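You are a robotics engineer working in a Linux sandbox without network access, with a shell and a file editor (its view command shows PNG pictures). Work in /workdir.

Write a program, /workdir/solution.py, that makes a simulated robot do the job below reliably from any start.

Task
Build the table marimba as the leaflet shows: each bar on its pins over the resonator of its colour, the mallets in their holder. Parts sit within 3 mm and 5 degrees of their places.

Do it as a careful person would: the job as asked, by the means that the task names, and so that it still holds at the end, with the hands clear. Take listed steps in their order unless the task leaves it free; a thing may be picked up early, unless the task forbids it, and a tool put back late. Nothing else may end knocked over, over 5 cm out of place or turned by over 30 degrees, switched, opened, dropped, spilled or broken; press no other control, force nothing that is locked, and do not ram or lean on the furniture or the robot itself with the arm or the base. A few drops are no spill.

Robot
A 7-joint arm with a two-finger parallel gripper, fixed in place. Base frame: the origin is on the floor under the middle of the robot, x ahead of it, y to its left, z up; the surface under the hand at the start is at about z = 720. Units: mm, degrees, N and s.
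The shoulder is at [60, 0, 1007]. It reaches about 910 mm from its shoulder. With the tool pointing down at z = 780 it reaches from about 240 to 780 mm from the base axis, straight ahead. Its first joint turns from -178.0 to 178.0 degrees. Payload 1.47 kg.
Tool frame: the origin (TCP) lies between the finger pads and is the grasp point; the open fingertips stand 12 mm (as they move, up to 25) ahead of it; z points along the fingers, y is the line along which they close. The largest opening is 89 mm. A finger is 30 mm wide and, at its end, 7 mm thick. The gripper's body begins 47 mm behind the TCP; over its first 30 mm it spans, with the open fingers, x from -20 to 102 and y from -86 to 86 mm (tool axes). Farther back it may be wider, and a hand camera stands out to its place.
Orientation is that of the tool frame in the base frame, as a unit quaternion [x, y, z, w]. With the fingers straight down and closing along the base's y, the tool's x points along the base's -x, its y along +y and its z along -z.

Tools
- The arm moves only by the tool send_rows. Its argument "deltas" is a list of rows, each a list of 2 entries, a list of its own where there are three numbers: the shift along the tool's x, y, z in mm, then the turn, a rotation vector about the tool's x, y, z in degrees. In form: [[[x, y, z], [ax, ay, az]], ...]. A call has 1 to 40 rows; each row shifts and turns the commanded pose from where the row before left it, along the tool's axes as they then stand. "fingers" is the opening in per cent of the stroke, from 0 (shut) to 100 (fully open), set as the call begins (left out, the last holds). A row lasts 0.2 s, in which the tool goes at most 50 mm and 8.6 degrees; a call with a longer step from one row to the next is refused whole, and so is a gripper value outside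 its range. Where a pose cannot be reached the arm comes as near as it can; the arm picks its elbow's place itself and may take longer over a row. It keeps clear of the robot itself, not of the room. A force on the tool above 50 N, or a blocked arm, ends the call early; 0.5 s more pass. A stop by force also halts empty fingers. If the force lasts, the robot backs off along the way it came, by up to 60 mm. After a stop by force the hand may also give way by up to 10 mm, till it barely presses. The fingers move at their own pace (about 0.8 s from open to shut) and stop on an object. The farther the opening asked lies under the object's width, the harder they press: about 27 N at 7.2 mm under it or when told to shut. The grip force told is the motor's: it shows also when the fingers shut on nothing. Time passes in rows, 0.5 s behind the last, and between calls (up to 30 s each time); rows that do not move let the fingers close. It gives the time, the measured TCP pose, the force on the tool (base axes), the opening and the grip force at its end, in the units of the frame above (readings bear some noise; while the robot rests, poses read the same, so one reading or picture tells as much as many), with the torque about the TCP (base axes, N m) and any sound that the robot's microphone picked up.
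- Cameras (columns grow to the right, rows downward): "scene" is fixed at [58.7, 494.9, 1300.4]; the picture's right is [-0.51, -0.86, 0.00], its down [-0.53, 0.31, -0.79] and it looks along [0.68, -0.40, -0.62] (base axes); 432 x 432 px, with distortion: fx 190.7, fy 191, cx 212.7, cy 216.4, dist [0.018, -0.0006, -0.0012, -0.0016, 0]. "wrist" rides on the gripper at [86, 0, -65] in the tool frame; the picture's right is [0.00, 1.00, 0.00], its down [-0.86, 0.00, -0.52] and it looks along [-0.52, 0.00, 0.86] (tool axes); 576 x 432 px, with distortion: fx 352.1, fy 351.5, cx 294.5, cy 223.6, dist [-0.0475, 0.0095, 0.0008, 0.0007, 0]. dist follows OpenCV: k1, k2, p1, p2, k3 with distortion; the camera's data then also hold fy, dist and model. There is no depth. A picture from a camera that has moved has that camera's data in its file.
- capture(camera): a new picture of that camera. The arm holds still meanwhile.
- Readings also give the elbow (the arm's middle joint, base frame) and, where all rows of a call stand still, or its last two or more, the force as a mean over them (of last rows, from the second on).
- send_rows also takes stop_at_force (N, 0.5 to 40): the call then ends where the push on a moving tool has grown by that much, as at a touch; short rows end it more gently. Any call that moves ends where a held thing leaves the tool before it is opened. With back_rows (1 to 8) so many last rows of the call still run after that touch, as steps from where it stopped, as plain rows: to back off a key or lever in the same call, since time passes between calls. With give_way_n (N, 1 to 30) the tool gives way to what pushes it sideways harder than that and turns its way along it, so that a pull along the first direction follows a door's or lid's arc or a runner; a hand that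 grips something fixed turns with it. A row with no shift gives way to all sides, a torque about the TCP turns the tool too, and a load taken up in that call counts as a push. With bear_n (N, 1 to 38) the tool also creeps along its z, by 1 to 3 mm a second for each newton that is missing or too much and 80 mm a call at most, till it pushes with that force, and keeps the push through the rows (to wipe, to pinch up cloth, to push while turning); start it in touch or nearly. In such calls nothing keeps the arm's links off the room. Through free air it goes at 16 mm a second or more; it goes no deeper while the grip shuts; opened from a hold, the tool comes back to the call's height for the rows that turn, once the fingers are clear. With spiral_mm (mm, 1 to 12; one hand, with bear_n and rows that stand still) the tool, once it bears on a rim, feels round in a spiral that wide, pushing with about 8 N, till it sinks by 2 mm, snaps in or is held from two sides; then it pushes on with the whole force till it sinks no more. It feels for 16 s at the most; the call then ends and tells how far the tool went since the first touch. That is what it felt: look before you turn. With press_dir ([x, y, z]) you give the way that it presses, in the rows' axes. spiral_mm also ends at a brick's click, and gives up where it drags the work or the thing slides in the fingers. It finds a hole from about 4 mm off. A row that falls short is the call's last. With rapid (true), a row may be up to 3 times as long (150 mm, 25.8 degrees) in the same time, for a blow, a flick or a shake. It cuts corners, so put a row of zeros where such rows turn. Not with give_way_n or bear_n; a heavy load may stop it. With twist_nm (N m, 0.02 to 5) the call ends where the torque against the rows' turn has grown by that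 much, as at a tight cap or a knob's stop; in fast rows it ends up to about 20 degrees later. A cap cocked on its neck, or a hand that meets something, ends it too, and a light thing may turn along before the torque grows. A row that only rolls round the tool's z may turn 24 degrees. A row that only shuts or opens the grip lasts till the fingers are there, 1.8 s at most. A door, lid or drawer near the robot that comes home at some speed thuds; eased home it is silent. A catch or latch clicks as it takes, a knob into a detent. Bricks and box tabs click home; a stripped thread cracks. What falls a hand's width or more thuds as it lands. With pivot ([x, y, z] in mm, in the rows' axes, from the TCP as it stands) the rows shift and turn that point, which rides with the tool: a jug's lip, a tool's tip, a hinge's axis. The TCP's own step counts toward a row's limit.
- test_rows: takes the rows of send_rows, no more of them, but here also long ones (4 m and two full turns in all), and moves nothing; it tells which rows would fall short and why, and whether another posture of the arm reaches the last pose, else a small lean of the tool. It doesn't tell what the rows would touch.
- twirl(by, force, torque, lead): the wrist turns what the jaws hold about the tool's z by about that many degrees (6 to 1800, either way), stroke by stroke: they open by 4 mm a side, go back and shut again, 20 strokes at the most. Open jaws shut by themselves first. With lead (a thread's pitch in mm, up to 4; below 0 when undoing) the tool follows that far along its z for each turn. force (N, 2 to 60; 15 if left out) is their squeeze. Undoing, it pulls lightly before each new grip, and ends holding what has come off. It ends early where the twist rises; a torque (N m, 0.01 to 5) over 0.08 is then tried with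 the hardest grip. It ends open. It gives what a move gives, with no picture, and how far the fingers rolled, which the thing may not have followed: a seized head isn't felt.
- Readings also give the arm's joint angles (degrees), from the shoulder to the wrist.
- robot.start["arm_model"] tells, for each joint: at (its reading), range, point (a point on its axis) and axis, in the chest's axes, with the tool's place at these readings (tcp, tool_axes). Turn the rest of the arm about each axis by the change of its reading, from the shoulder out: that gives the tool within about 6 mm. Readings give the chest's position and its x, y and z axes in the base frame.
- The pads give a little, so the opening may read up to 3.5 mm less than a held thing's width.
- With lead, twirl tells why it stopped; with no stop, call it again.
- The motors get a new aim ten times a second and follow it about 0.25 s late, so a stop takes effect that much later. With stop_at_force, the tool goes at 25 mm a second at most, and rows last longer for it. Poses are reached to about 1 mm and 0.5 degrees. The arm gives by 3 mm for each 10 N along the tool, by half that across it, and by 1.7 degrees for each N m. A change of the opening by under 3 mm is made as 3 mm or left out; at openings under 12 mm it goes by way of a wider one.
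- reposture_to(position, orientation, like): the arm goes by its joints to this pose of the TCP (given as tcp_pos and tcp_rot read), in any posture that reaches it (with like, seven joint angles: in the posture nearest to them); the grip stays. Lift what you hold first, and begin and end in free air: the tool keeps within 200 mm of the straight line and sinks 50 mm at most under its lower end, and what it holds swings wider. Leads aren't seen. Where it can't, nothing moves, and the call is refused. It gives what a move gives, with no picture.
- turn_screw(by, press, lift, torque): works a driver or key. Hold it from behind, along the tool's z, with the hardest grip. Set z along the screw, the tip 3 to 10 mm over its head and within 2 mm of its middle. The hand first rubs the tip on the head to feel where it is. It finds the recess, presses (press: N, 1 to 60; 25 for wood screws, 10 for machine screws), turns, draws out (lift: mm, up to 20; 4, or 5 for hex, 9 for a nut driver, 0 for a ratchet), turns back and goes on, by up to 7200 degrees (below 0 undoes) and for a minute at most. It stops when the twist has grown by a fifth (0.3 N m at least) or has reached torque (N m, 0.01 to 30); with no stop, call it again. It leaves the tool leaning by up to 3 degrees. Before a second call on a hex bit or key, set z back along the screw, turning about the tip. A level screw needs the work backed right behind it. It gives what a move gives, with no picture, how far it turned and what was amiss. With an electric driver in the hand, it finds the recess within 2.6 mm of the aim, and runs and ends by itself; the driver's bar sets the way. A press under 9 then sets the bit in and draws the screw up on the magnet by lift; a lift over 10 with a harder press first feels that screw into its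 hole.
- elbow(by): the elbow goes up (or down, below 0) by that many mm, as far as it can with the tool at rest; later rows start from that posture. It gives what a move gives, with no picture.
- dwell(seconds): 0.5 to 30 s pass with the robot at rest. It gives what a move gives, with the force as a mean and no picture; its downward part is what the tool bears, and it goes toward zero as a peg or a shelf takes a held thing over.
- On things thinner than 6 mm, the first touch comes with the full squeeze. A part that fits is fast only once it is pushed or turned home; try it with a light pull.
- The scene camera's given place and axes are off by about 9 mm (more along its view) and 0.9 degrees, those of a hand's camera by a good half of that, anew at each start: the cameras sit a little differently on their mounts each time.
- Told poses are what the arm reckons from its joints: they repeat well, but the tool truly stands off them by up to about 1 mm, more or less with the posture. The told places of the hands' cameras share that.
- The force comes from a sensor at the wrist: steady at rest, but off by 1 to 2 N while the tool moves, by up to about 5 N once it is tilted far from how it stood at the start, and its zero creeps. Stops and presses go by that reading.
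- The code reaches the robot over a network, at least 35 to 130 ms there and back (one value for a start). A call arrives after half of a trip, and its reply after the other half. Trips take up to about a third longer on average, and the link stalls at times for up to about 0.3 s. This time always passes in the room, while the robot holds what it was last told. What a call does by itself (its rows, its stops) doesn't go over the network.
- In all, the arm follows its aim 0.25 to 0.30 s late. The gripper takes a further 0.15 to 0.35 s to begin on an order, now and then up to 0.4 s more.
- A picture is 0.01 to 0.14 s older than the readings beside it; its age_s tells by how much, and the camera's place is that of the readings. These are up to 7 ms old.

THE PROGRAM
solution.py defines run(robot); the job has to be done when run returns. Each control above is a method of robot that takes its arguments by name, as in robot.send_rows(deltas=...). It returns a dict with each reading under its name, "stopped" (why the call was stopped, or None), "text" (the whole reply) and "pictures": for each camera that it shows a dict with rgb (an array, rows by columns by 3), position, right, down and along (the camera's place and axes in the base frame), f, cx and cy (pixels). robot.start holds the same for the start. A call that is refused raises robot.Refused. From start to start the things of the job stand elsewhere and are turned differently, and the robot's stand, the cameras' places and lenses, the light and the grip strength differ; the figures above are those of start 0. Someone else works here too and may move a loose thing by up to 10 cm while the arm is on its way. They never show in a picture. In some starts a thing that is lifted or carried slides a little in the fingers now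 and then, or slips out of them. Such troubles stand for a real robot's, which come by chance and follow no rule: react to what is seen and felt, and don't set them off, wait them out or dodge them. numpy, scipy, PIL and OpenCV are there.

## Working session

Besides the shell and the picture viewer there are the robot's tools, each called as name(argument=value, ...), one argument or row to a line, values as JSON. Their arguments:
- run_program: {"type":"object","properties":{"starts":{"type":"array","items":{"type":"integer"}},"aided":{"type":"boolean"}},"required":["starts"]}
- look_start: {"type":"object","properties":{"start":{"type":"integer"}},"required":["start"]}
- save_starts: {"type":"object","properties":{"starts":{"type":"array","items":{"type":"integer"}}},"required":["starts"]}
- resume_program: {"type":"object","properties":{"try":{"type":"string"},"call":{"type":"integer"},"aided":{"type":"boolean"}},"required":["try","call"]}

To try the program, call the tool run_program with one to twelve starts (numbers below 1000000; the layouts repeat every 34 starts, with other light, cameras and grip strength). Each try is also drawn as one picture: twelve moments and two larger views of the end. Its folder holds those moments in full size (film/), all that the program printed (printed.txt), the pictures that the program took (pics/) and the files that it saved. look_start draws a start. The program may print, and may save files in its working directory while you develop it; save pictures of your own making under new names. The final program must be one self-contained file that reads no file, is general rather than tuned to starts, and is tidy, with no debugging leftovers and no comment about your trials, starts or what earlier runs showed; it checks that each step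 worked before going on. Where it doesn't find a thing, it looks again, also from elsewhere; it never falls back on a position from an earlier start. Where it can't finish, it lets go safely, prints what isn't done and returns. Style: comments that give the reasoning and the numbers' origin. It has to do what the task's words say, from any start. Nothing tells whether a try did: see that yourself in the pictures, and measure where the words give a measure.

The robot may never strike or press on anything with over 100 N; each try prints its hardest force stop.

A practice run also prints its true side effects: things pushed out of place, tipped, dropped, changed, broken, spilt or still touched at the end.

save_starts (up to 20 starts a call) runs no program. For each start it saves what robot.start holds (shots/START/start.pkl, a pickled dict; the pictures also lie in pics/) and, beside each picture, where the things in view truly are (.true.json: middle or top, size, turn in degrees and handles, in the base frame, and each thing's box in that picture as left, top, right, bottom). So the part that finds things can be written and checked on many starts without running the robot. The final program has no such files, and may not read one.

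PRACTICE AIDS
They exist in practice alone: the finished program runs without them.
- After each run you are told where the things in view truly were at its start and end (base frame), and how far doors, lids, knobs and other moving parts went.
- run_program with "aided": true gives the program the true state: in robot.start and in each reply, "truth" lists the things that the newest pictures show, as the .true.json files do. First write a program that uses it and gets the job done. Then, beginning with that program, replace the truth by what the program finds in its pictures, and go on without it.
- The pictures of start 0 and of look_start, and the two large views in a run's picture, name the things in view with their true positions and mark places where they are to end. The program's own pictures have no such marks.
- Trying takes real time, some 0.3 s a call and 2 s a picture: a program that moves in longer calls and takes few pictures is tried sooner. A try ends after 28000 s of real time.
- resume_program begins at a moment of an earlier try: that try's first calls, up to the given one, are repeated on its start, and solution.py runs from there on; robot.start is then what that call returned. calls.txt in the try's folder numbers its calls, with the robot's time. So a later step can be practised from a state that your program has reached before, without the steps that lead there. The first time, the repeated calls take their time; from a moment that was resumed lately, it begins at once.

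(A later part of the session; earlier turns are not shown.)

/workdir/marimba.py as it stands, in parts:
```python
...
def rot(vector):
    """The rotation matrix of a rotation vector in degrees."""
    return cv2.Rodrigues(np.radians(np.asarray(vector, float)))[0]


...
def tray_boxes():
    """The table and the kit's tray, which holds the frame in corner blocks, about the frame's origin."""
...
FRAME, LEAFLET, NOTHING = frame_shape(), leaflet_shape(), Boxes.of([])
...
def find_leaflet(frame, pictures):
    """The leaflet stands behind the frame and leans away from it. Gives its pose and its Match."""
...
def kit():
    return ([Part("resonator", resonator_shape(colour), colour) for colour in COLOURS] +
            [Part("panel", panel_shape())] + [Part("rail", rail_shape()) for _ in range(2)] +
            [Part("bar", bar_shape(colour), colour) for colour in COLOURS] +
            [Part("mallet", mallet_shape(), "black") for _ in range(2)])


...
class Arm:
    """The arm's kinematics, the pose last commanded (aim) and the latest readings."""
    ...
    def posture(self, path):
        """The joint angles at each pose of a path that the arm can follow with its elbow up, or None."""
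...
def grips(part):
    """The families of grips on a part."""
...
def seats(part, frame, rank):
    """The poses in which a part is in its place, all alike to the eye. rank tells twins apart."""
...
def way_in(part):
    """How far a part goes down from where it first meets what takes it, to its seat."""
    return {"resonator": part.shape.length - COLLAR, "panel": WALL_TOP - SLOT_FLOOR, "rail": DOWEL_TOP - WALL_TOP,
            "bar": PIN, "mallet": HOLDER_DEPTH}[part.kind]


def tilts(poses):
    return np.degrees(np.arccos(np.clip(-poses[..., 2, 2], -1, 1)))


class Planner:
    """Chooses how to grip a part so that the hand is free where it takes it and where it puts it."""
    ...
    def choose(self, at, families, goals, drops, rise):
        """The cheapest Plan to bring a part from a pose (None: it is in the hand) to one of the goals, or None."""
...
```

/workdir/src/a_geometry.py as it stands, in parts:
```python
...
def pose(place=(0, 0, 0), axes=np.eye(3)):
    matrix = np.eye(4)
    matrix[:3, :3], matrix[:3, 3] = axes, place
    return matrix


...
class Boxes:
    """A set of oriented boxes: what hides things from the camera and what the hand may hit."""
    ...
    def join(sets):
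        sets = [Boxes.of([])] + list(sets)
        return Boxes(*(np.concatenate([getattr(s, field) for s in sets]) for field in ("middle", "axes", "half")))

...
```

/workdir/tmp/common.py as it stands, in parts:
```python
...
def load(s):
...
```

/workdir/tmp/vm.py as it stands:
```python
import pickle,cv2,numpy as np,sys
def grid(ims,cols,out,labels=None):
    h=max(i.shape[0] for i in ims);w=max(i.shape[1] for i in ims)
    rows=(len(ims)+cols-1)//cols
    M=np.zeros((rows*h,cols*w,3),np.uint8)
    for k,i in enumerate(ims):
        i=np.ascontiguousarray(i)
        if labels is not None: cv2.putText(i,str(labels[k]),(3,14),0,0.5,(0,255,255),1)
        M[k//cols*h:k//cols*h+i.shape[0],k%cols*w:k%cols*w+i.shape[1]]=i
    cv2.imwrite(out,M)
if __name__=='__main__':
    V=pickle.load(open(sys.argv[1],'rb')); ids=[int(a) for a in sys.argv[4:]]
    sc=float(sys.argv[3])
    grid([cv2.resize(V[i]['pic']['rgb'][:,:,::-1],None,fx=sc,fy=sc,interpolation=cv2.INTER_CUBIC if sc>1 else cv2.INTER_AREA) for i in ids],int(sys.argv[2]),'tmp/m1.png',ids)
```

```bash
cd /workdir; cat > tmp/t12.py <<'E'
from common import *
class R: pass
K=kit()
for s in (8,29,3):
  D,P,T,E,tr=load(s); gt=pickle.load(open(f'runs/007_start{s}/gt.pkl','rb'))
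  r=R();r.start=D['start'];arm=Arm(r);print(s,T[:3,3])
  L,_=find_leaflet(T,P[:1]+P[3:4]+P[-3:-2])
  for i in (0,2,6):
    p=K[i];G=grips(p)
    fixed=Boxes.join([FRAME.boxes.at(T),tray_boxes().at(T),LEAFLET.boxes.at(L)]+[q.shape.boxes.at(seats(q,T,0)[0]) for q in K[:7] if q is not p])
    pl=Planner(arm,fixed,NOTHING,NOTHING);S=seats(p,T,0)
    for yaw in (0,30,90):
        at=T@pose((-60,330,25),rot(yaw*Z)@rot(-88*Y));t=time.time()
        plan=pl.choose(at,G[:2],S,(0,5,10,15),way_in(p)+12)
        if plan is None: print(p.name,yaw,None,round(time.time()-t,1));continue
        tool=plan.goal@plan.hold
        print(p.name,yaw,f'{plan.cost:.1f} t{tilts(at@plan.hold):.0f}/{tilts(tool):.0f} d{plan.drop:.0f}',tool[:3,2],arm.posture([tool])[0].round(),arm.posture([at@plan.hold])[0].round(),round(time.time()-t,1))
E
export OMP_NUM_THREADS=1 OPENBLAS_NUM_THREADS=1; timeout 560 python tmp/t12.py
```

```text
8 [625.09  64.31 720.13]
red resonator 0 7.1 t48/40 d5 [-0.   -0.64 -0.77] [ 34.  51.   0.  61. -32.  92. -50.] [ 45.  39.   0. 107. -97.  32. 131.] 0.2
red resonator 30 7.3 t58/30 d10 [-0.   -0.5  -0.87] [ 31.  45.   0.  70. -26.  83. -52.] [ 44.  49.   0. 122.  16. -50.  -3.] 0.1
red resonator 90 8.9 t28/60 d10 [ 0.87 -0.   -0.5 ] [  24.   16.    0.  127. -134.   29.  -29.] [ 33.  40.   0.  99.  46.  33. -94.] 0.1
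yellow resonator 0 7.0 t48/40 d10 [-0.   -0.64 -0.77] [ 26.  40.   0.  81. -36.  81. -51.] [ 45.  39.   0. 107. -97.  32. 131.] 0.2
yellow resonator 30 7.1 t58/30 d10 [ 0.    0.5  -0.87] [ -1.  27.   0. 102.  36.  58.  68.] [ 44.  50.   0. 121.  15. -49.  -3.] 0.1
yellow resonator 90 8.8 t28/60 d10 [ 0.87 -0.   -0.5 ] [  13.   12.    0.  132. -153.   26.  -18.] [ 33.  40.   0.  99.  46.  33. -94.] 0.0
purple resonator 0 6.6 t48/40 d5 [ 0.    0.64 -0.77] [-23.  37.   0.  87.  37.  78.  52.] [ 45.  39.   0. 107. -97.  32. 131.] 0.2
purple resonator 30 6.8 t58/30 d10 [ 0.    0.5  -0.87] [-19.  33.   0.  91.  30.  70.  57.] [ 44.  50.   0. 121.  15. -49.  -3.] 0.1
purple resonator 90 8.2 t28/60 d15 [ 0.    0.87 -0.5 ] [-29.  49.   0.  76.  50.  94.  47.] [ 33.  40.   0.  99.  46.  33. -94.] 0.0
29 [575.35 -35.17 719.14]
red resonator 0 7.1 t38/50 d10 [ 0.   -0.77 -0.64] [ 31.  37.   0.  90. -41.  86. -44.] [ 35.  25.   0. 126. -99.  21. 129.] 0.2
red resonator 30 7.4 t58/30 d10 [-0.   -0.5  -0.87] [ 24.  26.   0. 100. -29.  69. -52.] [ 35.  45.   0. 142.   5. -64.   1.] 0.1
red resonator 90 8.2 t28/60 d10 [ 0.   -0.87 -0.5 ] [ 33.  43.   0.  85. -46.  94. -41.] [  27.   27.    0.  120.   55.   31. -110.] 0.0
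yellow resonator 0 7.0 t38/50 d10 [-0.    0.77 -0.64] [ -20.   28.    0.  104.   48.   76. -134.] [ 35.  25.   0. 126. -99.  21. -51.] 0.2
yellow resonator 30 7.2 t58/30 d10 [-0.   -0.5  -0.87] [ 14.  21.   0. 109. -33.  62. -57.] [ 35.  45.   0. 141.   5. -64.   1.] 0.1
yellow resonator 90 None 0.0
purple resonator 0 6.7 t38/50 d10 [ 0.   -0.77 -0.64] [  1.  23.   0. 113. -59.  63. 129.] [ 35.  25.   0. 126. -99.  21. -51.] 0.2
purple resonator 30 7.0 t58/30 d10 [-0.    0.5  -0.87] [-30.  32.   0.  91.  27.  75.  49.] [ 35.  45.   0. 141.   5. -64.   1.] 0.1
purple resonator 90 8.2 t28/60 d15 [-0.    0.87 -0.5 ] [-39.  53.   0.  68.  43. 102.  43.] [  27.   27.    0.  120.   55.   31. -110.] 0.0
3 [523.73  13.75 719.56]
red resonator 0 7.1 t38/50 d10 [-0.   -0.77 -0.64] [ 37.  34.   0.  94. -37.  88. -39.] [ 45.  24.   0. 127. -90.  26. 129.] 0.2
red resonator 30 7.7 t38/50 d10 [ 0.    0.77 -0.64] [  -4.   15.    0.  124.   59.   63. -133.] [  38.   25.    0.  124. -142.    8.  -31.] 0.2
red resonator 90 8.2 t28/60 d10 [-0.   -0.87 -0.5 ] [ 40.  41.   0.  87. -42.  97. -37.] [  36.   25.    0.  125.   61.   26. -108.] 0.0
yellow resonator 0 7.0 t38/50 d10 [ 0.    0.77 -0.64] [ -15.   18.    0.  120.   52.   70. -137.] [ 45.  24.   0. 127. -90.  26. -51.] 0.2
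yellow resonator 30 7.6 t38/50 d10 [ 0.    0.77 -0.64] [ -15.   18.    0.  120.   52.   70. -137.] [  38.   25.    0.  124. -142.    8.  -31.] 0.2
yellow resonator 90 9.5 t28/60 d10 [ 0.87 -0.   -0.5 ] [-17.  24.  35. 164.  22. -68. 167.] [  36.   25.    0.  125.   61.   26. -108.] 0.1
purple resonator 0 6.7 t48/40 d5 [ 0.    0.64 -0.77] [-32.  25.   0. 105.  34.  77.  43.] [  50.   26.    0.  129. -104.   36.  146.] 0.2
purple resonator 30 7.3 t38/50 d10 [-0.   -0.77 -0.64] [  7.  16.   0. 123. -57.  65. 134.] [  38.   25.    0.  124. -142.    8.  -31.] 0.2
purple resonator 90 8.2 t28/60 d15 [ 0.    0.87 -0.5 ] [-38.  38.   0.  93.  43.  94.  37.] [  36.   25.    0.  125.   61.   26. -108.] 0.0
```

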